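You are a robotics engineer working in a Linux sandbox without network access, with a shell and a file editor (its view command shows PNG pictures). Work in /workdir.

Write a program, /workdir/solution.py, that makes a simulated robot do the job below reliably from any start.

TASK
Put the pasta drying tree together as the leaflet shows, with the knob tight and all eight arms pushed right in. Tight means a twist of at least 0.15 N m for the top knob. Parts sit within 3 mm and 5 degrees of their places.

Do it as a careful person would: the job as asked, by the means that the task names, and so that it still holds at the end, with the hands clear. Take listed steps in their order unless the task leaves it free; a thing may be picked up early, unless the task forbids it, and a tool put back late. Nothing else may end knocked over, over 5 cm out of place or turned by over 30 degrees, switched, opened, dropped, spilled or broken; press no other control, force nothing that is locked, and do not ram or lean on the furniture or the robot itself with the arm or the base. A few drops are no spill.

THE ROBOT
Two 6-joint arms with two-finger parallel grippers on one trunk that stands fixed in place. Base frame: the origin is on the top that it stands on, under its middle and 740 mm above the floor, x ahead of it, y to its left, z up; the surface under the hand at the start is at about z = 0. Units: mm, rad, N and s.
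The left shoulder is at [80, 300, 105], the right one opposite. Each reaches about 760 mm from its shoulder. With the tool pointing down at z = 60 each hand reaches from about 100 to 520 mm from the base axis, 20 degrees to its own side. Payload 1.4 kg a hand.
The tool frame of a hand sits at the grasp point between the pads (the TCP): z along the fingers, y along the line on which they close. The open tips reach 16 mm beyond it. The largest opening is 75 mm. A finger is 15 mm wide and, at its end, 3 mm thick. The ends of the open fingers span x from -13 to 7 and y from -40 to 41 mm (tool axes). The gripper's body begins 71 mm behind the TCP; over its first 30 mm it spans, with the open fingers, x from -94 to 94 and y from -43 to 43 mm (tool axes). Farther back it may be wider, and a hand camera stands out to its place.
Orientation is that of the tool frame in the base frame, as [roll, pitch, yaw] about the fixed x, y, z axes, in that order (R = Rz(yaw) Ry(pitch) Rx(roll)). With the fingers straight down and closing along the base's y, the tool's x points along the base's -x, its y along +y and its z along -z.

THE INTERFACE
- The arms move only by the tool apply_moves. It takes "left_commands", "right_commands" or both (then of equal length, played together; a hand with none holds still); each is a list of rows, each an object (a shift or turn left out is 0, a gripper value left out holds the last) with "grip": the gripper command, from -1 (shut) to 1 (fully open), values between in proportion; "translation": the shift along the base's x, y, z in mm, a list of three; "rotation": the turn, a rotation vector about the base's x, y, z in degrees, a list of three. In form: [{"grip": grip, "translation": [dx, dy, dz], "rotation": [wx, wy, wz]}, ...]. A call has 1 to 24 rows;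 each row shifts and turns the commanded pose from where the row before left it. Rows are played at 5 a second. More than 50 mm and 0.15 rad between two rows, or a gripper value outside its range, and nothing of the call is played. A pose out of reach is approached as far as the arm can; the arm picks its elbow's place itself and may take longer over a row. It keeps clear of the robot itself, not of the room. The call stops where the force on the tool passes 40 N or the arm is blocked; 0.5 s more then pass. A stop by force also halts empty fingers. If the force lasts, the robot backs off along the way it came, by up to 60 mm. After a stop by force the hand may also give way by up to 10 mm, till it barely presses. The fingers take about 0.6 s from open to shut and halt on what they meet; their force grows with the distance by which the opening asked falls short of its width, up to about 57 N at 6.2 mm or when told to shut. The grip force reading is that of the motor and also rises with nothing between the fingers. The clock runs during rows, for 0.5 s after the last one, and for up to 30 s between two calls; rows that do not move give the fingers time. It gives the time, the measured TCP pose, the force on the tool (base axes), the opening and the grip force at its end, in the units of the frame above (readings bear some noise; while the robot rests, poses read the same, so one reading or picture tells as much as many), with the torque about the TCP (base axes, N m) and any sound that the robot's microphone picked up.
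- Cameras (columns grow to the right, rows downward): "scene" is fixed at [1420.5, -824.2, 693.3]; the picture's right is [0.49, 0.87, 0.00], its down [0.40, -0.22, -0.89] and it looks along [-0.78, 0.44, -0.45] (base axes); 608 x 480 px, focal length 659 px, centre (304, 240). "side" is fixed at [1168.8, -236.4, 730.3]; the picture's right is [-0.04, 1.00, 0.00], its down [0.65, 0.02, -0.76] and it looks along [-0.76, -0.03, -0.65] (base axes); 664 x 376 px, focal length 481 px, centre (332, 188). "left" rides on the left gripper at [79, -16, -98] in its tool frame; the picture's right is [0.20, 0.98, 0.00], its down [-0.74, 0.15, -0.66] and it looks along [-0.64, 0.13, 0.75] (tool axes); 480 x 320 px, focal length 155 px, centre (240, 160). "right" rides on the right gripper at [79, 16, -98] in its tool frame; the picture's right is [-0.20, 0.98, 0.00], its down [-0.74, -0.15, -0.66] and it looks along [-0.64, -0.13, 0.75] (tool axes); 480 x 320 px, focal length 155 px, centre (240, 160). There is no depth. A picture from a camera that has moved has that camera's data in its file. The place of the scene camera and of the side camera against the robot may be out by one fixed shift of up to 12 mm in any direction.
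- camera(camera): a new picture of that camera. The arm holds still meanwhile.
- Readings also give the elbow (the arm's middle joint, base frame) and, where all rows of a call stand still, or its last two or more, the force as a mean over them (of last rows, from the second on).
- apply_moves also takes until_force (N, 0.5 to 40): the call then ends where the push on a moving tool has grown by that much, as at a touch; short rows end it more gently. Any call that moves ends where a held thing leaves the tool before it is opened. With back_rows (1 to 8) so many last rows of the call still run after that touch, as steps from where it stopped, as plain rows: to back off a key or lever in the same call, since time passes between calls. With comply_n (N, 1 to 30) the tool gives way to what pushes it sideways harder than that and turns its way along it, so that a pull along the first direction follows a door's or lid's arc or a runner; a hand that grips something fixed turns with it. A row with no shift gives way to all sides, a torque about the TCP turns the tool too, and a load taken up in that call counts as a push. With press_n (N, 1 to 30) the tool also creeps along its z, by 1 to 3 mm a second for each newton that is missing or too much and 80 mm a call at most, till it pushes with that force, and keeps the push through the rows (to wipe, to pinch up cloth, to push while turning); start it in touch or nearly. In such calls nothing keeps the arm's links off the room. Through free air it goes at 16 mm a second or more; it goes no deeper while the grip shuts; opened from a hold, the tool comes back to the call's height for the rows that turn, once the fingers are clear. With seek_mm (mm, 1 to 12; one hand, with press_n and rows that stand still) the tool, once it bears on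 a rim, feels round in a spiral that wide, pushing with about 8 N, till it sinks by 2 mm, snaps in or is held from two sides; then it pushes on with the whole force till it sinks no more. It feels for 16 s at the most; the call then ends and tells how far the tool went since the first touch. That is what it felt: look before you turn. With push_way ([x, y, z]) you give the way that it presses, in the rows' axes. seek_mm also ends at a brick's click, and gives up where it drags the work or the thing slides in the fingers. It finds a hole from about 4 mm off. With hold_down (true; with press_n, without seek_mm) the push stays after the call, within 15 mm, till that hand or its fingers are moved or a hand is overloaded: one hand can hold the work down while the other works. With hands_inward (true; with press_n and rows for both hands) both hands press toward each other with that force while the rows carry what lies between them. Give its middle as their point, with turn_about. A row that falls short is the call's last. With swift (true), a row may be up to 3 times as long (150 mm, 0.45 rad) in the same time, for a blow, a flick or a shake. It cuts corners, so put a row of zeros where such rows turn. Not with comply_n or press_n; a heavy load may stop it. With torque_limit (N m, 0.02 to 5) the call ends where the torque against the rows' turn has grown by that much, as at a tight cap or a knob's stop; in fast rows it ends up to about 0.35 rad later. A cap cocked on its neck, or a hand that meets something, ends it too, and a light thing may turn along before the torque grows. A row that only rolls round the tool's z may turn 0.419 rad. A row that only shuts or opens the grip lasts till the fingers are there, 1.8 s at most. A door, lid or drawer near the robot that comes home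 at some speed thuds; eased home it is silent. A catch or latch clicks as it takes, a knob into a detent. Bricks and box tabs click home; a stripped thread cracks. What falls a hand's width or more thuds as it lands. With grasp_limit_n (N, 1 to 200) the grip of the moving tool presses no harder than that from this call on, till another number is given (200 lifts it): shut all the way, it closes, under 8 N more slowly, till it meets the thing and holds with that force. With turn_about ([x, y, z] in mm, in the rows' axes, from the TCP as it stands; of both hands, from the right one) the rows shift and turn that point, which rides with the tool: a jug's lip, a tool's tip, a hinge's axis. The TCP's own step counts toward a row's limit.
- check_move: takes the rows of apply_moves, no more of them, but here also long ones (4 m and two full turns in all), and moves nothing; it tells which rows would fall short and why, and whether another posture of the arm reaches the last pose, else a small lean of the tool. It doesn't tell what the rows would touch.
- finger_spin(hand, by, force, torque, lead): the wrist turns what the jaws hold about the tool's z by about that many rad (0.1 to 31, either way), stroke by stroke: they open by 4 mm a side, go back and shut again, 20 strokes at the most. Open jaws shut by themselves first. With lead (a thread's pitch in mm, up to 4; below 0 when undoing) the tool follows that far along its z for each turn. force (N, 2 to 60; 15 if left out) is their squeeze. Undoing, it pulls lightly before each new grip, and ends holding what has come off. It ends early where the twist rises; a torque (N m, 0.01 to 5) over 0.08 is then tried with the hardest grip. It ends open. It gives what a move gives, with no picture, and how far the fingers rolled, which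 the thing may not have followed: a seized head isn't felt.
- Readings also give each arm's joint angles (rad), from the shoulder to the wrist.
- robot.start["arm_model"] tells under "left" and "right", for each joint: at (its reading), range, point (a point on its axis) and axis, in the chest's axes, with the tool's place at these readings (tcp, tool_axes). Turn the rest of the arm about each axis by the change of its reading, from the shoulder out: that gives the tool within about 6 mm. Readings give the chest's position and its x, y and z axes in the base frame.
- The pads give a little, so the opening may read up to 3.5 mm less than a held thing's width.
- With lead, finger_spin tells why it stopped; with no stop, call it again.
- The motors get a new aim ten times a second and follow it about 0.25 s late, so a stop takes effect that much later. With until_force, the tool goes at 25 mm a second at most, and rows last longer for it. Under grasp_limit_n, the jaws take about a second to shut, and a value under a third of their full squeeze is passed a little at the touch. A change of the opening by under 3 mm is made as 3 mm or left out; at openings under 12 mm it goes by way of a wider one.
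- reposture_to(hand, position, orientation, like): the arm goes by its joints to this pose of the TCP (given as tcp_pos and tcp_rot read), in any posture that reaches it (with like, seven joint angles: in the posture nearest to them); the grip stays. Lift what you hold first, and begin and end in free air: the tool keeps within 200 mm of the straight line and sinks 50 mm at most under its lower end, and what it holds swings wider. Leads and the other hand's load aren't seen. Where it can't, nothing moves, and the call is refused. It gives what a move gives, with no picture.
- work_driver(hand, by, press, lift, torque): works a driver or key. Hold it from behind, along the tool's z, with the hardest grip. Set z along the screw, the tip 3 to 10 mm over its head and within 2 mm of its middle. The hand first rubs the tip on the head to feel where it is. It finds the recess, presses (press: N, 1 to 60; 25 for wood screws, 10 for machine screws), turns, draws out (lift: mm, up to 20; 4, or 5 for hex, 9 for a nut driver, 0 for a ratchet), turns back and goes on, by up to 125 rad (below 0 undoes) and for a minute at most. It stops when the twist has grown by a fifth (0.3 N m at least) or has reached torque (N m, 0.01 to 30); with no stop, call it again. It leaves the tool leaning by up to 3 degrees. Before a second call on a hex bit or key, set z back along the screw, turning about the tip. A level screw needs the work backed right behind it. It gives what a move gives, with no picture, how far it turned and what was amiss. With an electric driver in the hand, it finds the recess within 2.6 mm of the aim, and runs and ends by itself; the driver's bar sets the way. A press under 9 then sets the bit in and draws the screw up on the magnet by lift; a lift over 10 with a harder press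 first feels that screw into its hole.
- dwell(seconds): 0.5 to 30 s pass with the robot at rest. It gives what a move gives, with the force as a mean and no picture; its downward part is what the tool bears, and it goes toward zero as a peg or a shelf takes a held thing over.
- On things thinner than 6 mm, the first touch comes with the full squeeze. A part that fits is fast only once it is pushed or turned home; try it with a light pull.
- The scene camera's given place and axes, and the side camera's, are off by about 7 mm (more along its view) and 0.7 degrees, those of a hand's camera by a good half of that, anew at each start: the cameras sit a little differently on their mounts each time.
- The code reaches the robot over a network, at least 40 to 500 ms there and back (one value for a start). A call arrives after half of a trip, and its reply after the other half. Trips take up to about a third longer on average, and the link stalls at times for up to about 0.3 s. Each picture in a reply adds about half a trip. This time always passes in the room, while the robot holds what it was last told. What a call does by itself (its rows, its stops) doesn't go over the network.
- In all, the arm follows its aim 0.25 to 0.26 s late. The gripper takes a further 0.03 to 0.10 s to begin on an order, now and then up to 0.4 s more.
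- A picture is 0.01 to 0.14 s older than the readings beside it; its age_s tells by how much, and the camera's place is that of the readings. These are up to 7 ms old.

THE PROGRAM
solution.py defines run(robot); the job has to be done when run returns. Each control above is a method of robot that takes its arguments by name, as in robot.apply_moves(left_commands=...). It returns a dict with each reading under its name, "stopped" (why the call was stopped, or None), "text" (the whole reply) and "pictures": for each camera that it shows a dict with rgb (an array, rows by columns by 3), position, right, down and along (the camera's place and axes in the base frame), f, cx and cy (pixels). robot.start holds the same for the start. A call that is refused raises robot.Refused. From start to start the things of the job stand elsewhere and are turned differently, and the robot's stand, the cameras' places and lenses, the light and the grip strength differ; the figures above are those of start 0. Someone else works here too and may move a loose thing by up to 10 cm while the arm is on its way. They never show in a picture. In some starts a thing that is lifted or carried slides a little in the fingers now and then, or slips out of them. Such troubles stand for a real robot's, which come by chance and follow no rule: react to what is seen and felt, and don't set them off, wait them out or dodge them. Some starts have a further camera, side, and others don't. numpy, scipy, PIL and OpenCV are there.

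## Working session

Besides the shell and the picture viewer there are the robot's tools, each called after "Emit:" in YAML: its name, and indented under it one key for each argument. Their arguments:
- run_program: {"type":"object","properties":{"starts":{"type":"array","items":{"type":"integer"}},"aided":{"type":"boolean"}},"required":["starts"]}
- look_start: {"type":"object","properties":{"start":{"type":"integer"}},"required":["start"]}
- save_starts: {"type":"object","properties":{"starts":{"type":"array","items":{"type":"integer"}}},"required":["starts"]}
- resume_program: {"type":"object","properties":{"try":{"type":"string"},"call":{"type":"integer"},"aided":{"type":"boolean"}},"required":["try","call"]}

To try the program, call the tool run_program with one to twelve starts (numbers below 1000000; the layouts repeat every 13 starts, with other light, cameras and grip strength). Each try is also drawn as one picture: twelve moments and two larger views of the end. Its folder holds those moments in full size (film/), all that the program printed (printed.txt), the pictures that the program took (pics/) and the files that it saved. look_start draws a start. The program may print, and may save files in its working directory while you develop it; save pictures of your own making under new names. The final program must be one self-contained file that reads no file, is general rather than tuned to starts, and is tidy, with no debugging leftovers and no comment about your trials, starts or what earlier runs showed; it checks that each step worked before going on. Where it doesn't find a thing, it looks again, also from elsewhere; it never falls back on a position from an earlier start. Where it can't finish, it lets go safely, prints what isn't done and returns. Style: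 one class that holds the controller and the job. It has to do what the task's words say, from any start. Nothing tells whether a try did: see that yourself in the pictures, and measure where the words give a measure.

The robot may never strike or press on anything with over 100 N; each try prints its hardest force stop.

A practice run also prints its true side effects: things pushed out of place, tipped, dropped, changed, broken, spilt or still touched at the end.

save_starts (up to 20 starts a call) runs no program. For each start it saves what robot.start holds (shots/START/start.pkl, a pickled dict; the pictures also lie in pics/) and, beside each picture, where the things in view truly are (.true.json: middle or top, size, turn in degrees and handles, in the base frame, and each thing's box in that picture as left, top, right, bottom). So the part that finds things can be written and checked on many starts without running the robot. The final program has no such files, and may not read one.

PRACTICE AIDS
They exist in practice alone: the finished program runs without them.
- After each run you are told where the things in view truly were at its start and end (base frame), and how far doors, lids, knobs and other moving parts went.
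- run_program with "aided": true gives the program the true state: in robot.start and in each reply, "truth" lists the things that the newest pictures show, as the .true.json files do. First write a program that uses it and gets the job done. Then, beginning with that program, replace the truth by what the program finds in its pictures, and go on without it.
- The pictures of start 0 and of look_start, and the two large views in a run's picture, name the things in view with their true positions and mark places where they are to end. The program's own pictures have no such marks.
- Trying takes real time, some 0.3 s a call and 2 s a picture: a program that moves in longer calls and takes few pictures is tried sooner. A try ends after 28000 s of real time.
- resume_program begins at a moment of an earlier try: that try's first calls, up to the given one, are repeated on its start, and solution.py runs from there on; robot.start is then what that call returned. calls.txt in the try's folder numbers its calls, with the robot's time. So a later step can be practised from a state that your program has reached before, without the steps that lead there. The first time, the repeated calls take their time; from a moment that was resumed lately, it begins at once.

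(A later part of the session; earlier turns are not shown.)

```bash
cd /workdir && cat src/control.py
```

```text
# ---------------------------------------------------------------- the controller and the job

class Failure(Exception):
    """A step didn't work."""


class NoWay(Failure):
    """An arm can't get to where it is wanted."""


# A part's seat is a pose in its base's frame. Coming from above, it meets the base at the height of the mouth when
# it is still depth above that seat, and passes over the base from clear on. Seated, it can turn by play degrees.
Joint = namedtuple('Joint', 'base seat mouth depth clear play')


class Assembler:
    """Drives the two arms and builds the tree."""

    JOINTS = {'upper foot': Joint('lower foot', rz(np.pi / 2), 30, 30, 30, (0, 0, 0.3)),
              'post': Joint('upper foot', shift(z=2), 30, 28, 28, (1, 1, 0.4)),
              'pale hub': Joint('post', shift(z=208), 290, 82, 92, (0.2, 0.2, 0.5)),
              'collar': Joint('post', shift(z=234), 290, 56, 66, (0, 0, 0)),
              'dark hub': Joint('post', shift(z=264) @ rz(np.pi / 4), 290, 26, 36, (0.2, 0.2, 0.5)),
              'knob': Joint('post', shift(z=298), 300, 2, 10, (0.2, 0.2, 0))}
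    ASIDE = np.array([0, 0, 1.5, -1.5, 1.2j, -1.2j, 3, -3])  # along and across the line of sight
    TRIES = 8

    DITHER = np.repeat([1.55, -1.42, 1.29, -1.17, 1.05, -0.94, 0.83, -0.72, 0.6, -0.45, 0, 0], 2)[:-1]
    DITHER_WAYS = np.array([1, 1, -1, 1, -1, 1])
    PARKED = {hand: DEG * np.array([(azimuth, *bend, 72, 0, 0) for bend in ((-12, 65), (-30, 65), (15, 60))
                                    for azimuth in ways])
              for hand, ways in zip(HANDS, ((10, 30, 55), (-25, -10, -40, -60)))}
    STATIONS = {'right': ((-30, -1), (0, -1), (30, -1), (25, 1), (-10, 1), (-45, 1)),
                'left': ((-70, -1), (-40, -1), (-10, -1), (20, -1))}

    def __init__(self, robot):
        self.robot, self.reply = robot, robot.start
        self.rng = np.random.default_rng(0)
        self.world = World(robot.start, self.rng)
        self.room = Room(self.world, self.rng)
        self.aim = {hand: read_pose(robot.start, hand) for hand in HANDS}
        self.sag, self.adrift = {hand: np.zeros(6) for hand in HANDS}, set()
        self.held, self.width = dict.fromkeys(HANDS), {}
        self.bracing = self.working = self.site = None
        self.arms = dict.fromkeys((hub, i) for hub in ('pale hub', 'dark hub') for i in range(4))
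        self.explored = self.tight = self.checked = False

    # ------------------------------------------------------------ moving

    def call(self, name, **arguments):
        try:
            self.reply = getattr(self.robot, name)(**arguments)
        except self.robot.Refused as refused:
            raise Failure(str(refused)) from refused
        for hand in HANDS:
            self.world.read(hand, ik(hand, read_pose(self.reply, hand)))
            self.world.opening[hand] = self.reply[hand + '_gripper_width']
        return self.reply

    def rows(self, hand, commands):
        """The rows for joint commands, rounded as the robot takes them, and the commanded pose at which they end."""
        aim, rows = self.aim[hand], []
        for T in fk(hand, commands):
            step, turn = (T - aim)[:3, 3].round(1), (rotvec(T @ inv(aim)) / DEG).round(2)
            aim = pose(Rotation.from_rotvec(turn * DEG).as_matrix() @ aim[:3, :3], aim[:3, 3] + step)
            rows.append({'translation': step.tolist(), 'rotation': turn.tolist()})
        return rows, aim

    def send(self, hand, rows, aim, **options):
        """Plays rows that end at a commanded pose. False if they are cut short, which leaves that pose adrift."""
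        reply = self.call('apply_moves', **{hand + '_commands': rows}, **options)
        halted = reply['stopped'] or 'out of reach' in reply['text']
        self.aim[hand] = read_pose(reply, hand) if halted else aim
        if halted:
            self.adrift.add(hand)
        return not halted and 'leant on' not in reply['text']

    def play(self, hand, commands, vetted=True):
        """Plays joint commands, one for each row; long steps are split."""
        q = np.vstack([ik(hand, self.aim[hand]), np.clip(commands, Q_LOW + 0.02, Q_HIGH - 0.02)])
        far, turn = gap(fk(hand, q[:-1]), fk(hand, q[1:]))
        splits = np.ceil(np.maximum(far / 46, turn / 0.138) + 1e-9)
        times = np.concatenate([i + np.arange(1, n + 1) / n for i, n in enumerate(splits)])
        q = np.array([np.interp(times, np.arange(len(q)), joint) for joint in q.T]).T
        for first in range(0, len(q), 24):
            batch = q[first:first + 24]
            if vetted:
                self.vet(hand, batch)
            played = self.send(hand, *self.rows(hand, batch))
            self.check_holds()
            if not played:
                raise Failure(f'a move of the {hand} arm was hindered')

    def vet(self, hand, commands):
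        """Asks the robot about moves that pass close to itself, and keeps farther from what it objects to."""
        world, room = self.world, self.room
        if room.rooms(hand, commands, hand_balls(hand, 75), None, [world.arm_balls(OTHER[hand])]).min() < 40:
            text = self.robot.check_move(**{hand + '_commands': self.rows(hand, commands)[0]})['text']
            short = re.search(r'fall short: row (\d+)', text)
            if short:
                if 'other arm' in text:
                    room.elbow_room += 10
                else:
                    room.body_room += 3
                    room.refused[hand].append(ik(hand, world.arm(hand, commands[int(short.group(1)) - 1])[0]))
                raise NoWay(f'the {hand} arm would come too near the robot')

    def check_holds(self):
        for hand, part in self.held.items():
            if part and self.world.opening[hand] < self.width[hand] - 5:
                self.held[hand] = None
                self.world.lose(part)
                raise Failure(f'the {part.name} slipped out of the fingers')

    def effort(self, hand, q):
        """How far the command has to lie beyond the readings to carry the load."""
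        frames, part, torque = chain(hand, q), self.held[hand], 0
        if part:
            torque = torques(frames, apply(frames[-1] @ part.pose, part.shape.middle), part.shape.weight * EZ)
        return SAG + self.sag[hand] + torque / STIFFNESS

    def track(self, hand, readings):
        """Commands that lead the readings by the joints' friction."""
        q = self.world.joints[hand]
        lead = np.clip((ik(hand, self.aim[hand]) - self.effort(hand, q) - q) / friction(hand, q), -1, 1)
        commands = []
        for wanted in readings:
            lead, q = np.clip(lead + (wanted - q) / (0.12 * DEG), -1, 1), wanted
            commands.append(q + self.effort(hand, q) + friction(hand, q) * lead)
        return np.array(commands)

    def follow(self, hand, path, pace=42.0, vetted=True):
        """Goes through true joint angles, slowly at both ends."""
        readings = np.array([self.world.joints[hand]] + [self.world.readings_for(hand, T) for T in fk(hand, path[1:])])
        marks = np.r_[0, np.cumsum(norm(np.diff(readings, axis=0) * JOINT_REACH) + 1e-6)]
        stops = [0.0]
        while stops[-1] < marks[-1]:
            stops.append(stops[-1] + min(pace, 8 + stops[-1], 5 + 0.45 * (marks[-1] - stops[-1])))
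        stops += [marks[-1]] * 2
        if marks[-1] > 0.5:
            readings = np.array([np.interp(stops[1:], marks, joint) for joint in readings.T]).T
            self.play(hand, self.track(hand, readings), vetted)

    def slide(self, hand, *poses, pace=18.0, vetted=True):
        """Goes in straight lines through true tool poses."""
        stops = [self.world.place(hand)]
        for T in poses:
            stops += list(blend(stops[-1], T, np.linspace(0, 1, int(gap(stops[-1], T)[0] / 15) + 2)[1:]))
        self.follow(hand, ik(hand, np.array(stops)), pace, vetted)

    def back_out(self, hand, *poses):
        """Slides out of a tight place, as far as the robot allows, and goes on if that is cut short."""
        for _ in range(3):
            with suppress(Failure):
                return self.slide(hand, *poses, vetted=False)

    def shake(self, hand, readings, lag=0):
        """Goes to some readings with a dying shake, which frees the joints of their friction."""
        strokes = np.outer(self.DITHER, friction(hand, readings) * self.DITHER_WAYS)
        self.play(hand, readings + self.effort(hand, readings) + strokes + lag)

    def realign(self, hand):
        """If a move was cut short, finds the commanded pose again from where a shake leaves the arm."""
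        if hand in self.adrift:
            self.sag[hand] = np.zeros(6)
            self.shake(hand, self.world.joints[hand])
            self.aim[hand] = fk(hand, self.world.joints[hand] + self.effort(hand, self.world.joints[hand]))
            self.adrift.discard(hand)

    def settle(self, hand, T, learning=0.6):
        """Comes to rest at a true pose, and learns from what is left how far the joints sag there."""
        wanted = self.world.readings_for(hand, T)
        self.shake(hand, wanted)
        self.sag[hand] += learning * np.clip(wanted - self.world.joints[hand], -DEG, DEG)

    def home_in(self, hand, T, *limits):
        """Settles at a true pose once for each limit that the hand is farther off than, in mm or in degrees."""
        for limit in limits:
            miss, turn = gap(self.world.place(hand), T)
            if miss > limit or turn > limit * DEG:
                self.settle(hand, T)

    def ease(self, hand, T):
        """Goes a short way straight to a true pose, without lagging aside."""
        wanted = self.world.readings_for(hand, T)
        self.shake(hand, wanted, np.outer(ramp(np.arange(len(self.DITHER)), 13, 0), self.world.joints[hand] - wanted))

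    def centre(self, hand, tool, tip, way, cameras):
        """Lines up the held part's tip with a way that it is to go; tool gives the pose for that, as last seen."""
        def miss():
            point = apply(self.held[hand].pose, tip)
            return norm(np.cross(apply(self.world.place(hand), point) - apply(tool(), point), way))
        for _ in range(3):
            for _ in range(3):
                self.settle(hand, tool())
                if miss() < 0.9:
                    break
            self.look(*cameras)
            self.say('  centred %.1f' % miss()) #D
            if miss() < 1.2:
                break

    def approach(self, hand, T, way):
        """Comes to a true pose along a way, and on the last stretch makes up for what the arm lags."""
        self.slide(hand, moved(T, -1.5 * way), moved(T, -way))
        self.sag[hand] += np.clip(self.world.readings_for(hand, moved(T, -way)) - self.world.joints[hand], -DEG, DEG)
        self.slide(hand, T)

    def grip(self, hand, opening, force=200):
        self.send(hand, [{'grip': float(np.clip(opening / 37.5 - 1, -1, 1))}] * 2, self.aim[hand], grasp_limit_n=force)
        return self.world.opening[hand]

    def posture(self, hand):
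        return ik(hand, self.world.place(hand))

    def carried(self, hand, opening):
        """The balls of a hand and of what it holds, in the tool's frame."""
        part, balls = self.held[hand], [hand_balls(hand, opening)]
        if part:
            balls.append(np.column_stack([carry(part.pose, part.shape.balls), part.shape.balls[:, 3]]))
        return np.vstack(balls)

    def arm_at(self, hand, tools):
        """The balls of an arm and of what it holds, at these tool poses."""
        centres, radii = arm_balls(chain(hand, ik(hand, np.array(tools))), self.carried(hand, 75))
        return centres.reshape(-1, 3), np.tile(radii, len(tools))

    def freedom(self, hand, reserved=()):
        """The room that an arm has at any joint angles, as things stand and with some balls reserved."""
        return partial(self.room.rooms, hand, carried=self.carried(hand, self.world.opening[hand]),
                       scene=self.room.scene([self.held[hand]]), others=[self.world.arm_balls(OTHER[hand]), *reserved])

    def go(self, hand, goal):
        """Goes to true joint angles by a free way."""
        for _ in range(4):
            path = self.room.route(self.posture(hand), goal, self.freedom(hand))
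            if path is None:
                break
            self.sag[hand] *= np.exp(-norm(path[-1] - path[0]))
            with suppress(NoWay):
                self.follow(hand, path)
                return self.realign(hand)
        raise NoWay(f'there is no free way for the {hand} arm')

    def park(self, hand, reserved=()):
        """Draws an arm up and out of the other one's way."""
        rooms = np.minimum(self.freedom(hand, reserved)(self.PARKED[hand]), (30, 30, 30, 45))
        self.go(hand, self.PARKED[hand][(3 * rooms[:, :3].min(1) + rooms[:, 3]).argmax()])

    def travel(self, hand, *tools):
        """Goes to the first of some tool poses; the other arm makes room for all of them, unless it is bracing."""
        q, other = ik(hand, np.array(tools)), OTHER[hand]
        self.working = hand, q[-1]
        if self.bracing != other:
            if self.freedom(hand)(q)[:, 3].min() > 20:
                with suppress(NoWay):
                    return self.go(hand, q[0])
            reserved = [self.arm_at(hand, tools)]
            try:
                self.park(other, reserved)
            except NoWay:
                self.park(hand)
                self.park(other, reserved)
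        self.go(hand, q[0])

    # ------------------------------------------------------------ looking

    def snap(self, camera):
        return self.world.develop(camera, self.robot.camera(camera=camera)['pictures'][camera])

    def look(self, *cameras):
        """Takes pictures; gives the parts that they show where these are thought to be."""
        return set().union(*(self.world.see(camera, self.snap(camera)) for camera in cameras))

    def expect(self, part, *cameras):
        """True if a part, or the tree that it is built into, shows in its place. If it plainly isn't there, the step
        fails."""
        world, root = self.world, part.root()
        signs = {other for other in world.family(root) if part.fitted and other.fitted} | {part}
        if any(signs & self.look(*cameras) for _ in range(3)):
            return True
        if part.misses > 1:
            self.look(*(camera for camera in world.cameras if camera not in HANDS))
        if part.misses > 1:
            if not part.fitted:
                world.lose(root if root.misses > 1 and not root.fitted else part)
            raise Failure(f"the {part.name} isn't where it was")
        return False

    def view(self, hand, targets, near, far, liking, reserved=()):
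        """Takes a hand's camera to where it shows these points, clear of reserved balls. True if it got there."""
        candidates = self.room.viewpoints(hand, targets.mean(0), near, far, liking)[:350]
        if not len(candidates):
            return False
        candidates = candidates[self.freedom(hand, reserved)(candidates).min(1) > 18][:40]
        shown = [self.world.shows(hand, T, targets) for T in fk(hand, candidates)]
        for i in np.argsort(np.arange(len(shown)) / 120 - np.array(shown))[:3]:
            if shown[i] >= 0.5:
                with suppress(NoWay):
                    self.go(hand, candidates[i])
                    return True
        return False

    def overlook(self, place, near, far, side=0 * EZ):
        """Takes the nearest hand that can to where it looks down on a place, best from one side. Gives that hand."""
        ring = place + 40 * rz(circle(6))[:, :3, 0]
        for hand in sorted(HANDS, key=lambda hand: norm(BASE[hand] - place) + 1000 * bool(self.held[hand])):
            if self.view(hand, ring, near, far, lambda away: 3 * away @ (EZ + side)):
                return hand
        return None

    def look_at(self, place, near=200, far=330):
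        """Looks down on a place; gives the parts seen."""
        hand = self.overlook(place, near, far)
        return self.chart(hand, self.snap(hand)) if hand else set()

    def scout(self, place, near=250, far=450, sought=()):
        """Looks at a place from all round, and maps the room anew. Gives a finder for each picture."""
        finders = []
        for side in rz(circle(4))[:, :3, 0]:
            if hand := self.overlook(place, near, far, 0.6 * side):
                self.chart(hand, picture := self.snap(hand))
                finders.append(self.world.finder(hand, picture, sought))
        self.room.remap()
        return finders

    def locate(self, part):
        """Looks for a thing until its place is known: where it was last, at patches that weren't made out, and
        all over the table. A part that has strayed may lean on others, and is looked at from all round."""
        world, room, root = self.world, self.room, part.root()
        if root.known and not root.strayed:
            return
        last = apply(world.place(root), root.shape.middle) * [1, 1, 0]
        self.look(*world.cameras)
        cells = [np.r_[cell, 0] for cell in room.cells[::20, ::20][room.table[::20, ::20] > 0]]
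        hints = [hint for some in world.hints.values() for hint in some if room.lookup(room.table, hint[None, :2]) > 0]
        hints, cells = (sorted(some, key=lambda place: norm(place - last)) for some in (hints, cells))
        likely = [last] * root.strayed + hints
        for i, place in enumerate(likely + cells):
            self.say('SEARCH', root.name, place, root.known) #D
            if not root.known:
                self.look_at(place)
            if root.strayed and len(world.family(root)) == 1 and (root.known or i < min(3, len(likely))):
                self.trace(root, apply(world.place(root), root.shape.middle) if root.known else place)
            if root.known:
                root.strayed = False
                return
        raise Failure(f"the {root.name} isn't to be found")

    def trace(self, part, place):
        """Finds how a part lies near a place, even if it isn't flat on the table."""
        world, room = self.world, self.room
        if finders := self.scout(place * [1, 1, 0], 200, 330, [part]):
            litter = Litter(part.shape, finders, place, partial(room.lookup, room.top), room.scene([part]), self.rng)
            T = litter.find([world.place(part)] * part.known)
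            self.say('TRACE', part.name, part.known, len(finders), T is not None and (apply(T, part.shape.middle), T[2, :3])) #D
            if T is not None:
                world.lay(part, T, sigmas(1.5, 1.5))

    def rise(self, hand):
        """Goes up from the start, leaning the tool as the wrist needs it. An arm that is swung aside keeps its hand
        narrow and turned away from the middle of the table."""
        start, azimuth = read_pose(self.reply, hand), self.world.joints[hand][0]
        facing = rz(azimuth)
        heights = np.linspace(start[2, 3], 345, 12)
        lean = facing @ ry(-np.interp(heights, (start[2, 3], 250, 345), (0, 34, 55)) * DEG) @ inv(facing)
        commands = ik(hand, moved(lean @ pose(start[:3, :3]), start[:3, 3] + np.outer(heights - start[2, 3], EZ)))
        commands += azimuth * np.outer(ramp(np.arange(12), -1, 2), (0.15, 0, 0, 0, -0.16, -0.6))
        self.grip(hand, 4)
        self.play(hand, np.vstack([commands[:1], commands, commands[-1:], commands[-1:]]))

    def chart(self, camera, picture):
        self.room.note(camera, picture)
        return self.world.see(camera, picture)

    def explore(self):
        """Finds the parts and maps the table, sweeping each hand's camera over it from above all that stands there."""
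        world = self.world
        for camera in world.cameras if not self.room.views else ():
            picture = world.develop(camera, self.robot.start['pictures'][camera])
            world.see(camera, picture)
            if camera not in HANDS:
                self.room.note(camera, picture)
        for hand in HANDS:
            if world.place(hand)[2, 3] < 300:
                self.rise(hand)
            self.grip(hand, 75)
        for camera in world.cameras:
            self.look(camera) if camera in HANDS else self.chart(camera, self.snap(camera))
        for hand, stations in self.STATIONS.items():
            for azimuth, side in stations:
                with suppress(NoWay):
                    goal = np.array([azimuth, 1, 72, 75, -29 * side, 108 * side]) * DEG
                    self.follow(hand, np.array([self.posture(hand), goal]), 60)
                    self.chart(hand, self.snap(hand))
        self.room.remap()
        self.explored = True
```

```bash
cd /workdir && cat src/arms.py; cat mk.sh
```

```text
    # ------------------------------------------------------------ the arms of the tree

    SOCKETS = rz(circle(4)) @ shift(29, 0, 13) @ ry(np.pi / 2)  # at the mouth, with z outward and x downward
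    DEPTH = 17

    def mouth(self, socket):
        return self.world.place(self.world.part[socket[0]]) @ self.SOCKETS[socket[1]]

    def aim_at(self, socket):
        """The pose of a dowel that is right in a socket, and the way out of there."""
        mouth = self.mouth(socket)
        return mouth @ shift(z=85 - self.DEPTH), 40 * mouth[:3, 2]

    def transfers(self, goals, starts):
        """What it costs to get a dowel to each rated goal from each rated start, directly or by way of the table."""
        leaving, taking = ([min(50, *(cost.min() for cost, _ in rated.values())) for rated in some]
                           for some in (goals, starts))
        direct = [[self.choose(self.world.dowels[0], start, goal)[0] for start in starts] for goal in goals]
        return np.minimum(direct, 40 + np.add.outer(leaving, taking))

    def pair(self):
        """The dowel and the socket to take next, such that those left over suit one another even if they come last."""
        world = self.world
        sockets = [socket for socket, dowel in self.arms.items() if not dowel]
        due = [socket for socket in sockets if socket[0] == sockets[0][0]]
        for hand, dowel in self.held.items():
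            if dowel:
                return dowel, min(due, key=lambda socket: self.twins(hand, *self.aim_at(socket))[1].min())
        dowels = [dowel for dowel in world.dowels if not dowel.fitted]
        for dowel in dowels:
            self.locate(dowel)

        def crowd(filled):
            return self.room.scene(dowels) + [(dowel.shape, self.aim_at(socket)[0]) for socket in filled]

        def rates_last(socket):
            others = set(due if socket in due else sockets) - {socket}
            return self.rates(dowels[0], *self.aim_at(socket), crowd(others))
        now = self.transfers([self.rates(dowels[-1], *self.aim_at(socket)) for socket in due],
                             [self.rates_here(loose) for loose in dowels])
        last = self.transfers([rates_last(socket) for socket in sockets],
                              [self.rates_here(loose, crowd(sockets)) for loose in dowels])
        last += 6 * ramp(np.array([norm((world.place(loose) - self.site)[:2, 3]) for loose in dowels]), 350, 150)

        def total(choice):
            rest = np.delete(np.delete(last, choice[0], 0), choice[1], 1)
            return now[choice] + 0.7 * rest[linear_sum_assignment(rest)].sum()
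        i, j = min(np.ndindex(now.shape), key=total)
        self.say('PAIR', sockets[i], world.dowels.index(dowels[j]), '%.1f' % now[i, j], last[linear_sum_assignment(last)].round()) #D
        return dowels[j], sockets[i]

    def add_arm(self):
        self.locate(self.world.part['post'])
        dowel, socket = self.pair()
        self.plant(self.fetch(dowel, *self.aim_at(socket)), socket)

    def plant(self, hand, socket):
        """Pushes the held dowel into a socket, following the tree as it gives way, until it goes no deeper."""
        world, dowel, hub = self.world, self.held[hand], self.world.part[socket[0]]
        mouth = self.mouth(socket)
        seat = inv(mouth) @ self.twin(hand, *self.aim_at(socket))
        tip, lift = apply(inv(seat), -self.DEPTH * EZ), 0.6

        def tool(depth):
            return self.mouth(socket) @ moved(seat, (-lift * (depth < 9), 0, self.DEPTH - depth)) @ inv(dowel.pose)

        def offset():
            """How far the dowel's tip is above, beside and inside the mouth."""
            return apply(inv(self.mouth(socket)) @ world.place(dowel), tip) * [-1, 1, -1]

        def look():
            world.jog(hub, 0.9)
            world.jog(dowel, 0.4)
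            self.look(*cameras)
            self.say('  pushed', offset(), self.truth_in(hub, self.SOCKETS[socket[1]])) #D
            return offset()[2]

        def push():
            """Pushes from just before the mouth. True if the tip gets to the bottom."""
            start, before = self.mouth(socket), 0
            self.ease(hand, tool(5))
            for count in range(11):
                depth = look()
                short, given = self.DEPTH - depth, -(inv(start) @ self.mouth(socket))[2, 3]
                self.say('   given %.1f' % given) #D
                if (short < 0.7 and given > 2) or (short < 2 and depth - before < 1 and given > 6):
                    return True
                if given > 20 or (depth < 0 and (given > 12 or count > 3)):
                    break
                goal, before = tool(depth + np.clip(13 - given, 1, 6)), depth
                self.slide(hand, blend(world.place(hand), goal, np.array(0.45)))
                self.settle(hand, goal, 0.8)
            return False

        def insert():
            for _ in range(3):
                self.slide(hand, tool(-8))
                self.centre(hand, partial(tool, -8), tip, mouth[:3, 2], cameras)
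                sag = self.sag[hand].copy()
                try:
                    if push():
                        return
                finally:
                    self.sag[hand] = sag
                self.slide(hand, moved(world.place(hand), (20 + max(offset()[2], 0)) * mouth[:3, 2]))
                look()
            raise Failure("an arm doesn't go right in")

        planned = tool(-30)
        self.travel(hand, planned, tool(25))
        self.examine(hand)
        across = unit(np.cross(world.place(world.cameras[hand])[:3, 3] - mouth[:3, 3], mouth[:3, 2]))
        cameras = self.watch(hand, apply(mouth, np.outer((2, 14, 40), EZ)),
                             [tool(-30), tool(25), tool(20) @ shift(z=-self.BACK)], 110,
                             lambda away: 3 * (away @ across) ** 2 - 3 * (away @ mouth[:3, 2] - 0.45) ** 2)
        self.expect(hub, *cameras)
        self.say('PLANT', hand, socket, cameras, offset(), ik(hand, tool(0)) / DEG) #D
        if gap(planned, tool(-30))[0] > 25 or gap(planned, tool(-30))[1] > 15 * DEG:
            raise Failure('the tree has moved')
        try:
            self.slide(hand, tool(-24))
            insert()
        except Failure:
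            if self.held[hand]:
                self.back_out(hand, tool(-30))
            world.jog(hub)
            raise
        pivot = self.SOCKETS[socket[1]] @ shift(z=-8)
        world.reset(dowel, hub, pivot @ ry(3 * DEG) @ shift(z=93 - self.DEPTH), sigmas((0.2, 0.2, 1.5), 0.1),
                    scatter(sigmas((0, 0, 0.3), (0.3, 0.3, 0)), shift(z=-76)))
        world.loosen(dowel, sigmas(0, (1, 1, 0)), world.place(hub) @ pivot)
        self.release(hand, self.gape(12, mouth[:3, 2]))
        world.jog(hub)
        self.expect(dowel, *cameras)
        self.say('PLANTED', socket, '%.1f' % self.depth(socket, dowel), self.truth_in(hub, self.SOCKETS[socket[1]])) #D
        self.arms[socket], dowel.fitted, self.checked = dowel, True, False

    def depth(self, socket, dowel):
        return -(inv(self.mouth(socket)) @ self.world.place(dowel) @ shift(z=-85))[2, 3]

    def check_arms(self):
        """Looks at each arm once more; one that is gone or has crept out has to be put in again."""
        world = self.world
        for dowel in self.arms.values():
            world.loosen(dowel, sigmas((0, 0, 2.5), 0))
        seen = Counter()
        for socket, dowel in self.arms.items():
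            for _ in range(2):
                if seen[dowel] < 2:
                    seen.update(self.look_at(apply(self.mouth(socket), 70 * EZ), 170, 300))
        for socket, dowel in self.arms.items():
            self.say('CHECK', socket, seen[dowel], dowel.misses, '%.1f' % self.depth(socket, dowel), self.truth_in(world.part[socket[0]], self.SOCKETS[socket[1]])) #D
            gone = not seen[dowel] and dowel.misses > 1
            if gone or self.depth(socket, dowel) < self.DEPTH - 3.7:
                self.arms[socket], dowel.fitted = None, False
            if gone:
                world.lose(dowel)
        self.checked = True

    # ------------------------------------------------------------ the job

    def todo(self):
        """The steps that aren't done yet, in the leaflet's order."""
        part = self.world.part
        steps = [('look over the table', self.explored, self.explore),
                 ('lay the lower foot', part['lower foot'].fitted, self.lay_foot)]
        steps += [(f'fit the {name}', part[name].fitted, self.start_knob if name == 'knob' else partial(self.fit, name))
                  for name in self.JOINTS]
        steps += [('tighten the knob', self.tight, self.tighten)]
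        steps += [(f'push in arm {i + 1}', i < sum(map(bool, self.arms.values())), self.add_arm) for i in range(8)]
        steps += [('check the arms', self.checked, self.check_arms)]
        return [(name, step) for name, done, step in steps if not done]

    def recover(self):
        """Gets the arms out of the way after a failure, and takes a fresh look."""
        world = self.world
        if self.working:
            self.room.shunned[self.working[0]].append(self.working[1])
        self.call('dwell', seconds=1)
        with suppress(Failure):
            self.check_holds()
        if self.explored:
            for hand in HANDS:
                with suppress(Failure):
                    self.park(hand)
            self.look(*world.cameras)

    def finish(self):
        """Puts down what is still held and draws both arms back."""
        for hand in HANDS if self.explored else ():
            for _ in range(3):
                with suppress(Failure):
                    if self.held[hand]:
                        self.put(hand, self.spots(self.held[hand], 400))
                    self.park(hand)
                    break

    def assemble(self):
        tries, failure = Counter(), None
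        while (todo := self.todo()) and tries[todo[0][0]] < self.TRIES:
            name, step = todo[0]
            tries[name] += 1
            self.say('STEP', name, tries[name]) #D
            try:
                if failure:
                    self.recover()
                self.working = None
                step()
                self.room.forgive()
                failure = None
            except Failure as error:
                failure = error
                self.say('FAILURE', error) #D
        self.finish()
        if todo:
            print(f"Not done: {', '.join(name for name, _ in todo)}.", f'At the last try {failure}.' if failure else '')


def run(robot):
    Assembler(robot).assemble()
#!/bin/bash
# mk.sh dev [checkpoint] | final
cd /workdir/src; ALL="kin.py shapes.py picture.py finder.py world.py room.py control.py job.py knob.py arms.py"
if [ "$1" = final ]; then cat $ALL | grep -v ' #D$' > ../solution.py
else cat $ALL dev.py > ../solution.py; [ -n "$2" ] && echo "RESUME = '/workdir/runs/$2'" >> ../solution.py; fi
python3 -m py_compile ../solution.py
```

```bash
cd /workdir && cat src/world.py
```

```text
# ---------------------------------------------------------------- what is known of the world

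class Body:
    """A part or a camera. Its pose is held relative to its parent: the table (None), a hand or another body."""

    def __init__(self, name, shape, T, parent, state):
        self.name, self.shape, self.pose, self.parent, self.state = name, shape, T, parent, state
        self.play = np.zeros((6, 6))
        self.found = self.fitted = self.strayed = False
        self.misses = 0

    @property
    def known(self):
        return self.found and self.misses < 2

    def stack(self):
        """The body and those that it rests on."""
        return [self] + (self.parent.stack() if isinstance(self.parent, Body) else [])

    def root(self):
        return self.stack()[-1]


class World:
    """A Kalman filter over the errors of the arms, the cameras' mounts and the places of the parts."""

    # An arm's errors: its mount, and for each joint an offset, flex, play and an unforeseeable rest; link lengths.
    MOUNT, OFFSET, FLEX, PLAY, SLOP, LENGTHS = (slice(6 * i, 6 * i + 6) for i in range(6))
    SLOP_SIGMA = np.array([0.12, 0.08, 0.08, 0.12, 0.15, 0.2]) * DEG
    ARM_SIGMA = np.r_[sigmas(2.5, 0.25), np.array([1, 1.5, 1.5, 2, 2, 2]) * DEG, np.full(6, 1e-4 * DEG),
                      np.full(6, 0.15 * DEG), SLOP_SIGMA, np.full(6, 0.7)]

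    def __init__(self, start, rng):
        self.rng = rng
        self.cov = np.diag(np.tile(self.ARM_SIGMA, 2) ** 2)
        stand = np.vstack([np.vstack([adjoint(pose(p=-BASE[hand])), np.zeros((30, 6))]) for hand in HANDS])
        self.cov += stand @ np.diag(sigmas(2, (0.8, 0.8, 0.1)) ** 2) @ stand.T
        self.errors = {hand: np.zeros(36) for hand in HANDS}
        self.joints = {hand: ik(hand, read_pose(start, hand)) for hand in HANDS}
        self.opening = {hand: start[hand + '_gripper_width'] for hand in HANDS}
        self.bodies, self.cameras, self.mounts, self.hints = [], {}, {}, {}
        self.table_tones, self.calibrations = {}, dict.fromkeys(HANDS, 0)
        for name, shot in sorted(start['pictures'].items(), key=lambda item: item[0] in HANDS):
            T = Picture(shot).pose
            if name in HANDS:
                self.mounts[name] = inv(read_pose(start, name)) @ T
                self.cameras[name] = self.add(name, None, self.mounts[name], sigmas((2.7, 2.7, 4.5), 0.3), name)
            else:
                self.cameras[name] = self.add(name, None, T, sigmas((8, 8, 12), 0.6))
        self.part = {name: self.add(name, shape) for name, shape in (
            ('lower foot', foot_shape(False)), ('upper foot', foot_shape(True)), ('post', post_shape()),
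            ('pale hub', hub_shape('pale', 0)), ('collar', collar_shape()),
            ('dark hub', hub_shape('dark', np.pi / 4)), ('knob', knob_shape()))}
        dowel, racks = dowel_shape(), [self.add('rack', rack_shape()) for _ in range(2)]
        self.dowels = [self.add('dowel', dowel, shift(x, 0, 18) @ rx(np.pi / 2), sigmas((0.5, 0.3, 1.5), 0.3), rack)
                       for rack in racks for x in (-48, -16, 16, 48)]

    def add(self, name, shape, T=np.eye(4), sigma=np.zeros(6), parent=None):
        body = Body(name, shape, T, parent, slice(len(self.cov), len(self.cov) + 6))
        self.cov = np.pad(self.cov, (0, 6))
        self.cov[body.state, body.state] = body.play = scatter(sigma)
        self.bodies.append(body)
        return body

    @property
    def parts(self):
        """The things whose place is known."""
        return [body for body in self.bodies if body.root().found]

    @staticmethod
    def arm_state(hand):
        return slice(0, 36) if hand == 'left' else slice(36, 72)

    def mount(self, hand):
        """The move by which an arm's base is off."""
        base = pose(p=BASE[hand])
        return base @ twist(self.errors[hand][self.MOUNT]) @ inv(base)

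    def arm(self, hand, q):
        """The tool's true pose at these readings, and how it moves with each of the arm's errors."""
        e, load = self.errors[hand], weight_torques(chain(hand, q))
        lean = np.tanh(load / 50)
        links = LINKS.copy()
        stretched = ((1, 0), (2, 0), (2, 2), (3, 0), (3, 2), (4, 2))
        links[tuple(zip(*stretched))] += e[self.LENGTHS]
        base, mount = pose(p=BASE[hand]), self.mount(hand)
        bent = q + e[self.OFFSET] + e[self.FLEX] * load + e[self.PLAY] * lean + e[self.SLOP]
        frames = [mount @ F for F in chain(hand, bent, links)]
        turns = screws(frames)
        slides = np.array([np.r_[frames[i - 1][:3, axis], 0, 0, 0] for i, axis in stretched]).T
        return frames[-1], np.hstack([adjoint(mount @ base), turns, turns * load, turns * lean, turns, slides])

    def readings_for(self, hand, T):
        """The joint readings at which the tool truly has this pose."""
        q = wanted = ik(hand, T)
        for _ in range(3):
            q = q + wanted - ik(hand, self.arm(hand, q)[0])
        return q

    def rough_readings(self, hand, tools):
        """The same for many poses at once, allowing only for the largest errors."""
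        return ik(hand, inv(self.mount(hand)) @ tools) - self.errors[hand][self.OFFSET]

    def place(self, thing):
        """The pose of a body or a hand in the base frame."""
        if thing is None:
            return np.eye(4)
        if thing in HANDS:
            return self.arm(thing, self.joints[thing])[0]
        return self.place(thing.parent) @ thing.pose

    def sway(self, thing):
        """The small move, in the base frame, that each error in the state gives a body or a hand."""
        if isinstance(thing, Body):
            J = self.sway(thing.parent)
            J[:, thing.state] = adjoint(self.place(thing))
            return J
        J = np.zeros((6, len(self.cov)))
        if thing:
            J[:, self.arm_state(thing)] = self.arm(thing, self.joints[thing])[1]
        return J

    def relative(self, body, to):
        """How the errors move a body against another thing, in the body's own frame."""
        return adjoint(inv(self.place(body))) @ (self.sway(body) - self.sway(to))

    def doubt(self, body, to=None):
        H = self.relative(body, to)
        return H @ self.cov @ H.T

    def read(self, hand, q):
        """Takes new joint readings. The farther a joint has gone, the less is known of its slop."""
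        change = np.abs(q - self.joints[hand])
        kept = np.exp(-change / 0.3 - 0.25 * np.tanh(change / (0.4 * DEG)))
        rows = np.arange(72)[self.arm_state(hand)][self.SLOP]
        self.errors[hand][self.SLOP] *= kept
        self.cov[rows] *= kept[:, None]
        self.cov[:, rows] *= kept
        self.cov[rows, rows] += self.SLOP_SIGMA ** 2 * (1 - kept ** 2)
        self.joints[hand] = q

    def loosen(self, body, sigma, frame=None):
        """Allows for an unknown move of a body, in its own axes or about another frame."""
        about = np.eye(4) if frame is None else inv(self.place(body)) @ frame
        self.cov[body.state, body.state] += scatter(sigma, about)

    def jog(self, body, scale=1.0):
        """Allows for a nudge, by which a body and those that it rests on have moved within their play."""
        for link in body.stack():
            self.cov[link.state, link.state] += link.play * (scale if link is body.root() else min(scale, 1.5)) ** 2

    def hold(self, body, hand):
        """Lets a body move with a hand from now on."""
        H = self.relative(body, hand)
        body.pose, body.parent = inv(self.place(hand)) @ self.place(body), hand
        self.cov[body.state] = H @ self.cov
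        self.cov[:, body.state] = self.cov @ H.T
        body.play = scatter(sigmas((1, 0.1, 1), (0.4, 1.5, 0.4)), inv(body.pose))
        body.found, body.fitted = True, False

    def reset(self, body, parent, T, sigma, play):
        """Forgets where a body was and puts it at a pose relative to a parent."""
        body.pose, body.parent, body.play, body.found, body.misses = T, parent, play, True, 0
        self.cov[body.state] = 0
        self.cov[:, body.state] = 0
        self.loosen(body, sigma)

    def lay(self, body, T, sigma):
        """Takes a body to lie on the table at about this pose."""
        level = pose(p=apply(T, body.shape.middle))
        self.reset(body, None, T, sigmas(0.2, 0.1), scatter(sigmas((1, 1, 0), (0, 0, 0.7)), inv(T) @ level))
        self.loosen(body, sigma, level)

    def lose(self, body):
        """Gives up a body's place, and so that of all that rests on it."""
        self.reset(body, None, self.place(body), np.zeros(6), body.play)
        body.found, body.fitted, body.strayed = False, False, True

    def correct(self, H, information, pull):
        """A Kalman step for a measurement of H times the errors, in information form."""
        spread = self.cov @ H.T
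        gain = spread @ np.linalg.inv(np.eye(len(H)) + information @ H @ spread)
        step = gain @ pull
        self.cov -= gain @ information @ spread.T
        self.cov = (self.cov + self.cov.T) / 2
        for hand in HANDS:
            self.errors[hand] += step[self.arm_state(hand)]
        for body in self.bodies:
            body.pose = body.pose @ twist(step[body.state])

    def constrain(self, body, to, frame, wanted, sigma):
        """Takes it as known that a frame on a body has the wanted pose, in the axes with a finite sigma."""
        T = self.place(body) @ frame
        information = np.diag(1 / sigma ** 2)
        self.correct(adjoint(inv(frame)) @ self.relative(body, to), information, information @ untwist(inv(T) @ wanted))

    def arm_balls(self, hand):
        return arm_balls(chain(hand, ik(hand, self.place(hand))), hand_balls(hand, self.opening[hand]))

    def screen(self, name, without=(), camera=None):
        """A test of which points in a camera's frame are hidden from it by the robot or by parts."""
        arms = [hand for hand in HANDS if camera is None or hand != name]
        camera = self.place(self.cameras[name]) if camera is None else camera
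        eye, fingers = camera[:3, 3], 2 * len(FINGER_BALLS)
        covers = [(part.shape, inv(self.place(part)), -0.3) for part in self.parts if part not in without]
        covers += [(fingers_shape(round(self.opening[hand], 1)),
                    self.cameras[hand].pose @ inv(camera) if hand == name else inv(self.place(hand)),
                    1.2 if hand == name else 2.5) for hand in HANDS if hand not in without]
        balls = np.vstack([STAND_BALLS] + [np.column_stack(self.arm_balls(hand))[fingers:] for hand in arms])
        centres, radii = balls[:, :3], balls[:, 3]
        apart = norm(centres - eye) > radii + 25

        def hidden(points):
            points = apply(camera, points)
            mask = (to_segment(centres[apart], eye, points) < radii[apart]).any(1)
            for shape, back, grow in covers:
                mask[~mask] = shape.hides(apply(back, eye), apply(back, points[~mask]), grow)
            return mask
        return hidden

    def shows(self, hand, tool, points):
        """The share of the points that a hand's camera would have in view, or in front of it, from a tool pose."""
        camera = tool @ self.cameras[hand].pose
        seen = apply(inv(camera), points)
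        within = (np.abs(seen[:, 0]) < 1.35 * seen[:, 2]) & (np.abs(seen[:, 1]) < 0.93 * seen[:, 2])
        return np.mean(within & ~self.screen(hand, camera=camera)(seen - 24 * unit(seen)))

    def covered(self, name, picture):
        """The pixels in which the robot sees itself."""
        return picture.covered(self.screen(name, self.parts), 4)

    def develop(self, name, shot):
        """Makes a picture ready for matching, and takes the arm's readings from it. Until a camera has had a good
        look at the table, the least red tone just in front of the robot is taken for the table's."""
        picture = Picture(shot)
        if name in HANDS:
            self.read(name, ik(name, picture.pose @ inv(self.mounts[name])))
        count, tones = self.table_tones.get(name, (1000, (-0.19, -0.17, 4.8)))
        if count < 15000:
            near = norm(picture.on_plane(self.place(self.cameras[name])) - [170, -170]) < 270
            shown = picture.tones[near & ~self.covered(name, picture) & (picture.tones[..., 2] > 3.7)]
            table = shown[shown[:, 0] < np.percentile(shown[:, 0], 25) + 0.05] if len(shown) else shown
            if len(table) > count:
                self.table_tones[name] = count, tones = len(table), np.median(table, 0)
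        picture.classify(tones)
        return picture

    def take(self, H, fit, X, floor):
        """Corrects the filter by a fit, allowing for errors that all its edges have in common."""
        view = adjoint(inv(X))
        distance = norm(X[:3, 3])
        common = np.diag(floor ** 2) + view @ np.diag(sigmas((0, 0, 0.003 * distance), 0.04) ** 2) @ view.T
        soften = np.linalg.inv(np.eye(6) + fit[2] @ common)
        self.correct(H, soften @ fit[2], soften @ fit[3])

    def see_fingers(self, hand, picture):
        """Learns how a hand's camera sits from where it shows the fingers."""
        camera = self.cameras[hand]
        H, X = -adjoint(inv(self.place(hand))) @ (self.sway(camera) - self.sway(hand)), inv(camera.pose)
        fit = match(picture, fingers_shape(round(self.opening[hand], 1)), X, H @ self.cov @ H.T,
                    self.screen(hand, [hand]), self.rng)
        if fit and fit[1] > 0.7:
            self.take(H, fit, X, sigmas(1.2, 0.6))
            self.calibrations[hand] += 1

    def together(self, parts):
        """The shape of some parts as they lie, in the first one's frame."""
        back = inv(self.place(parts[0]))
        return Group([(part.shape, back @ self.place(part)) for part in parts]) if parts[1:] else parts[0].shape

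    def family(self, root):
        """A body and all that rests on it."""
        return [root] + [body for body in self.bodies if root in body.stack()[1:]]

    def see_parts(self, name, picture, parts, share=0.6, length=20, floor=sigmas(0.15, 0.15)):
        """Matches parts as one, and takes the fit if that share of their edges is found. Gives the share found,
        or None if too little is in view."""
        camera, T = self.cameras[name], self.place(parts[0])
        X = inv(self.place(camera)) @ T
        H = adjoint(inv(T)) @ (np.mean([self.sway(part) for part in parts], 0) - self.sway(camera))
        fit = match(picture, self.together(parts), X, H @ self.cov @ H.T + scatter(sigmas(0.2, 0.2)),
                    self.screen(name, parts), self.rng)
        self.fits[parts[0] if len(parts) < 2 or parts[0].name == 'rack' and floor[0] < 1 else self.cameras[name]] = fit and (round(fit[1], 2), round(fit[4])) #D
        if not fit or fit[4] < max(length, 45 * (fit[1] <= share)):
            return None
        if fit[1] > share:
            self.take(H, fit, X, floor)
        return fit[1]

    def see(self, name, picture):
        """Corrects the filter by all that a picture shows, the clearest things first. Gives the parts seen."""
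        if name in HANDS and self.calibrations[name] < 3 and self.opening[name] > 70:
            self.see_fingers(name, picture)
        camera = self.cameras[name]
        back = inv(self.place(camera))

        def rank(part):
            seen = apply(back @ self.place(part), part.shape.edges[::9, 0])
            shown = (seen[:, 2] > 20) & picture.inside(picture.project(seen))
            return np.sum(shown / np.maximum(norm(seen), 80) ** 2) * (0.1 if part.name == 'dowel' else 1)

        def blur(part):
            H = adjoint(shift(*-part.shape.middle))[:3] @ self.relative(part, camera)
            distance = norm(apply(back @ self.place(part), part.shape.middle))
            return picture.f * np.sqrt(np.trace(H @ self.cov @ H.T)) / distance
        self.fits, self.events = {}, [] #D
        ranks = {part: rank(part) for part in self.parts}
        shown = sorted((part for part in ranks if ranks[part] > 0), key=ranks.get, reverse=True)
        lying = [part for part in shown if part.root().parent is None]
        unsure = min(map(blur, lying), default=0)
        if unsure > 1.2 and (self.see_parts(name, picture, lying, 0.5, 150, sigmas(2, 0.5)) or 0) <= 0.5 and unsure > 5:
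            return set()
        self.unsure = unsure #D
        racks = list(dict.fromkeys(part.parent for part in lying if part.root().name == 'rack'))
        groups = [self.family(rack) for rack in racks]
        groups = [[part] for part in shown if part.name != 'dowel'] + groups + [[p] for p in shown if p.name == 'dowel']
        shares = {group[0]: self.see_parts(name, picture, group) for group in groups}
        for group in groups:
            part = group[0]
            if shares[part] is not None and shares[part] <= 0.6 and part.parent not in racks:
                cov = self.cov.copy()
                was, first = self.place(part), self.fits[part] #D
                self.jog(part, 4)
                if (self.see_parts(name, picture, group, 0.75, 50 + 40 * len(group)) or 0) > 0.75:
                    shares[part] = 1
                    self.events.append(('nudged', part.name, first, self.fits[part], untwist(inv(was) @ self.place(part)) * U)) #D
                else:
                    self.cov = cov
            if shares[part] is not None:
                part.misses = 0 if shares[part] > 0.6 else part.misses + (shares[part] < 0.45)
        self.discover(name, picture)
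        return {part for part in shares if (shares[part] or 0) > 0.6}

    def finder(self, name, picture, sought):
        camera, J = self.cameras[name], self.sway(self.cameras[name])
        return Finder(picture, self.place(camera), J @ self.cov @ J.T, self.screen(name, sought))

    def discover(self, name, picture):
        """Looks for what isn't found, or is missed at its place, among the patches that nothing known explains."""
        roots = [body for body in self.bodies if body.shape and body.parent is None]
        sought = [body for body in roots if not body.known]
        if not sought:
            return
        camera = self.cameras[name]
        unsure = [part for root in sought for part in self.family(root)]
        finder = partial(self.finder, name, picture, unsure)
        kinds = {'dowel': self.dowels[0].shape,
                 **{body.name: self.together(self.family(body)) for body in roots + sought[::-1]}}
        self.hints[name] = []
        for outline, tone in list(finder().patches([(p.shape, self.place(p)) for p in self.parts if p not in unsure])):
            kind, T, fit = finder().identify(outline, tone, kinds, self.rng) or (None, None, None)
            body = next((body for body in sought if body.name == kind), None)
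            if body:
                self.events.append(('found', kind, round(fit[1], 2), body.found, apply(T, kinds[kind].middle))) #D
                self.lay(body, T, Finder.ANYWHERE)
                self.take(self.relative(body, camera), fit, inv(self.place(camera)) @ T, sigmas(0.5, 0.5))
                sought.remove(body)
            else:
                self.hints[name].append(finder().ground(centroid(outline), 15))
```

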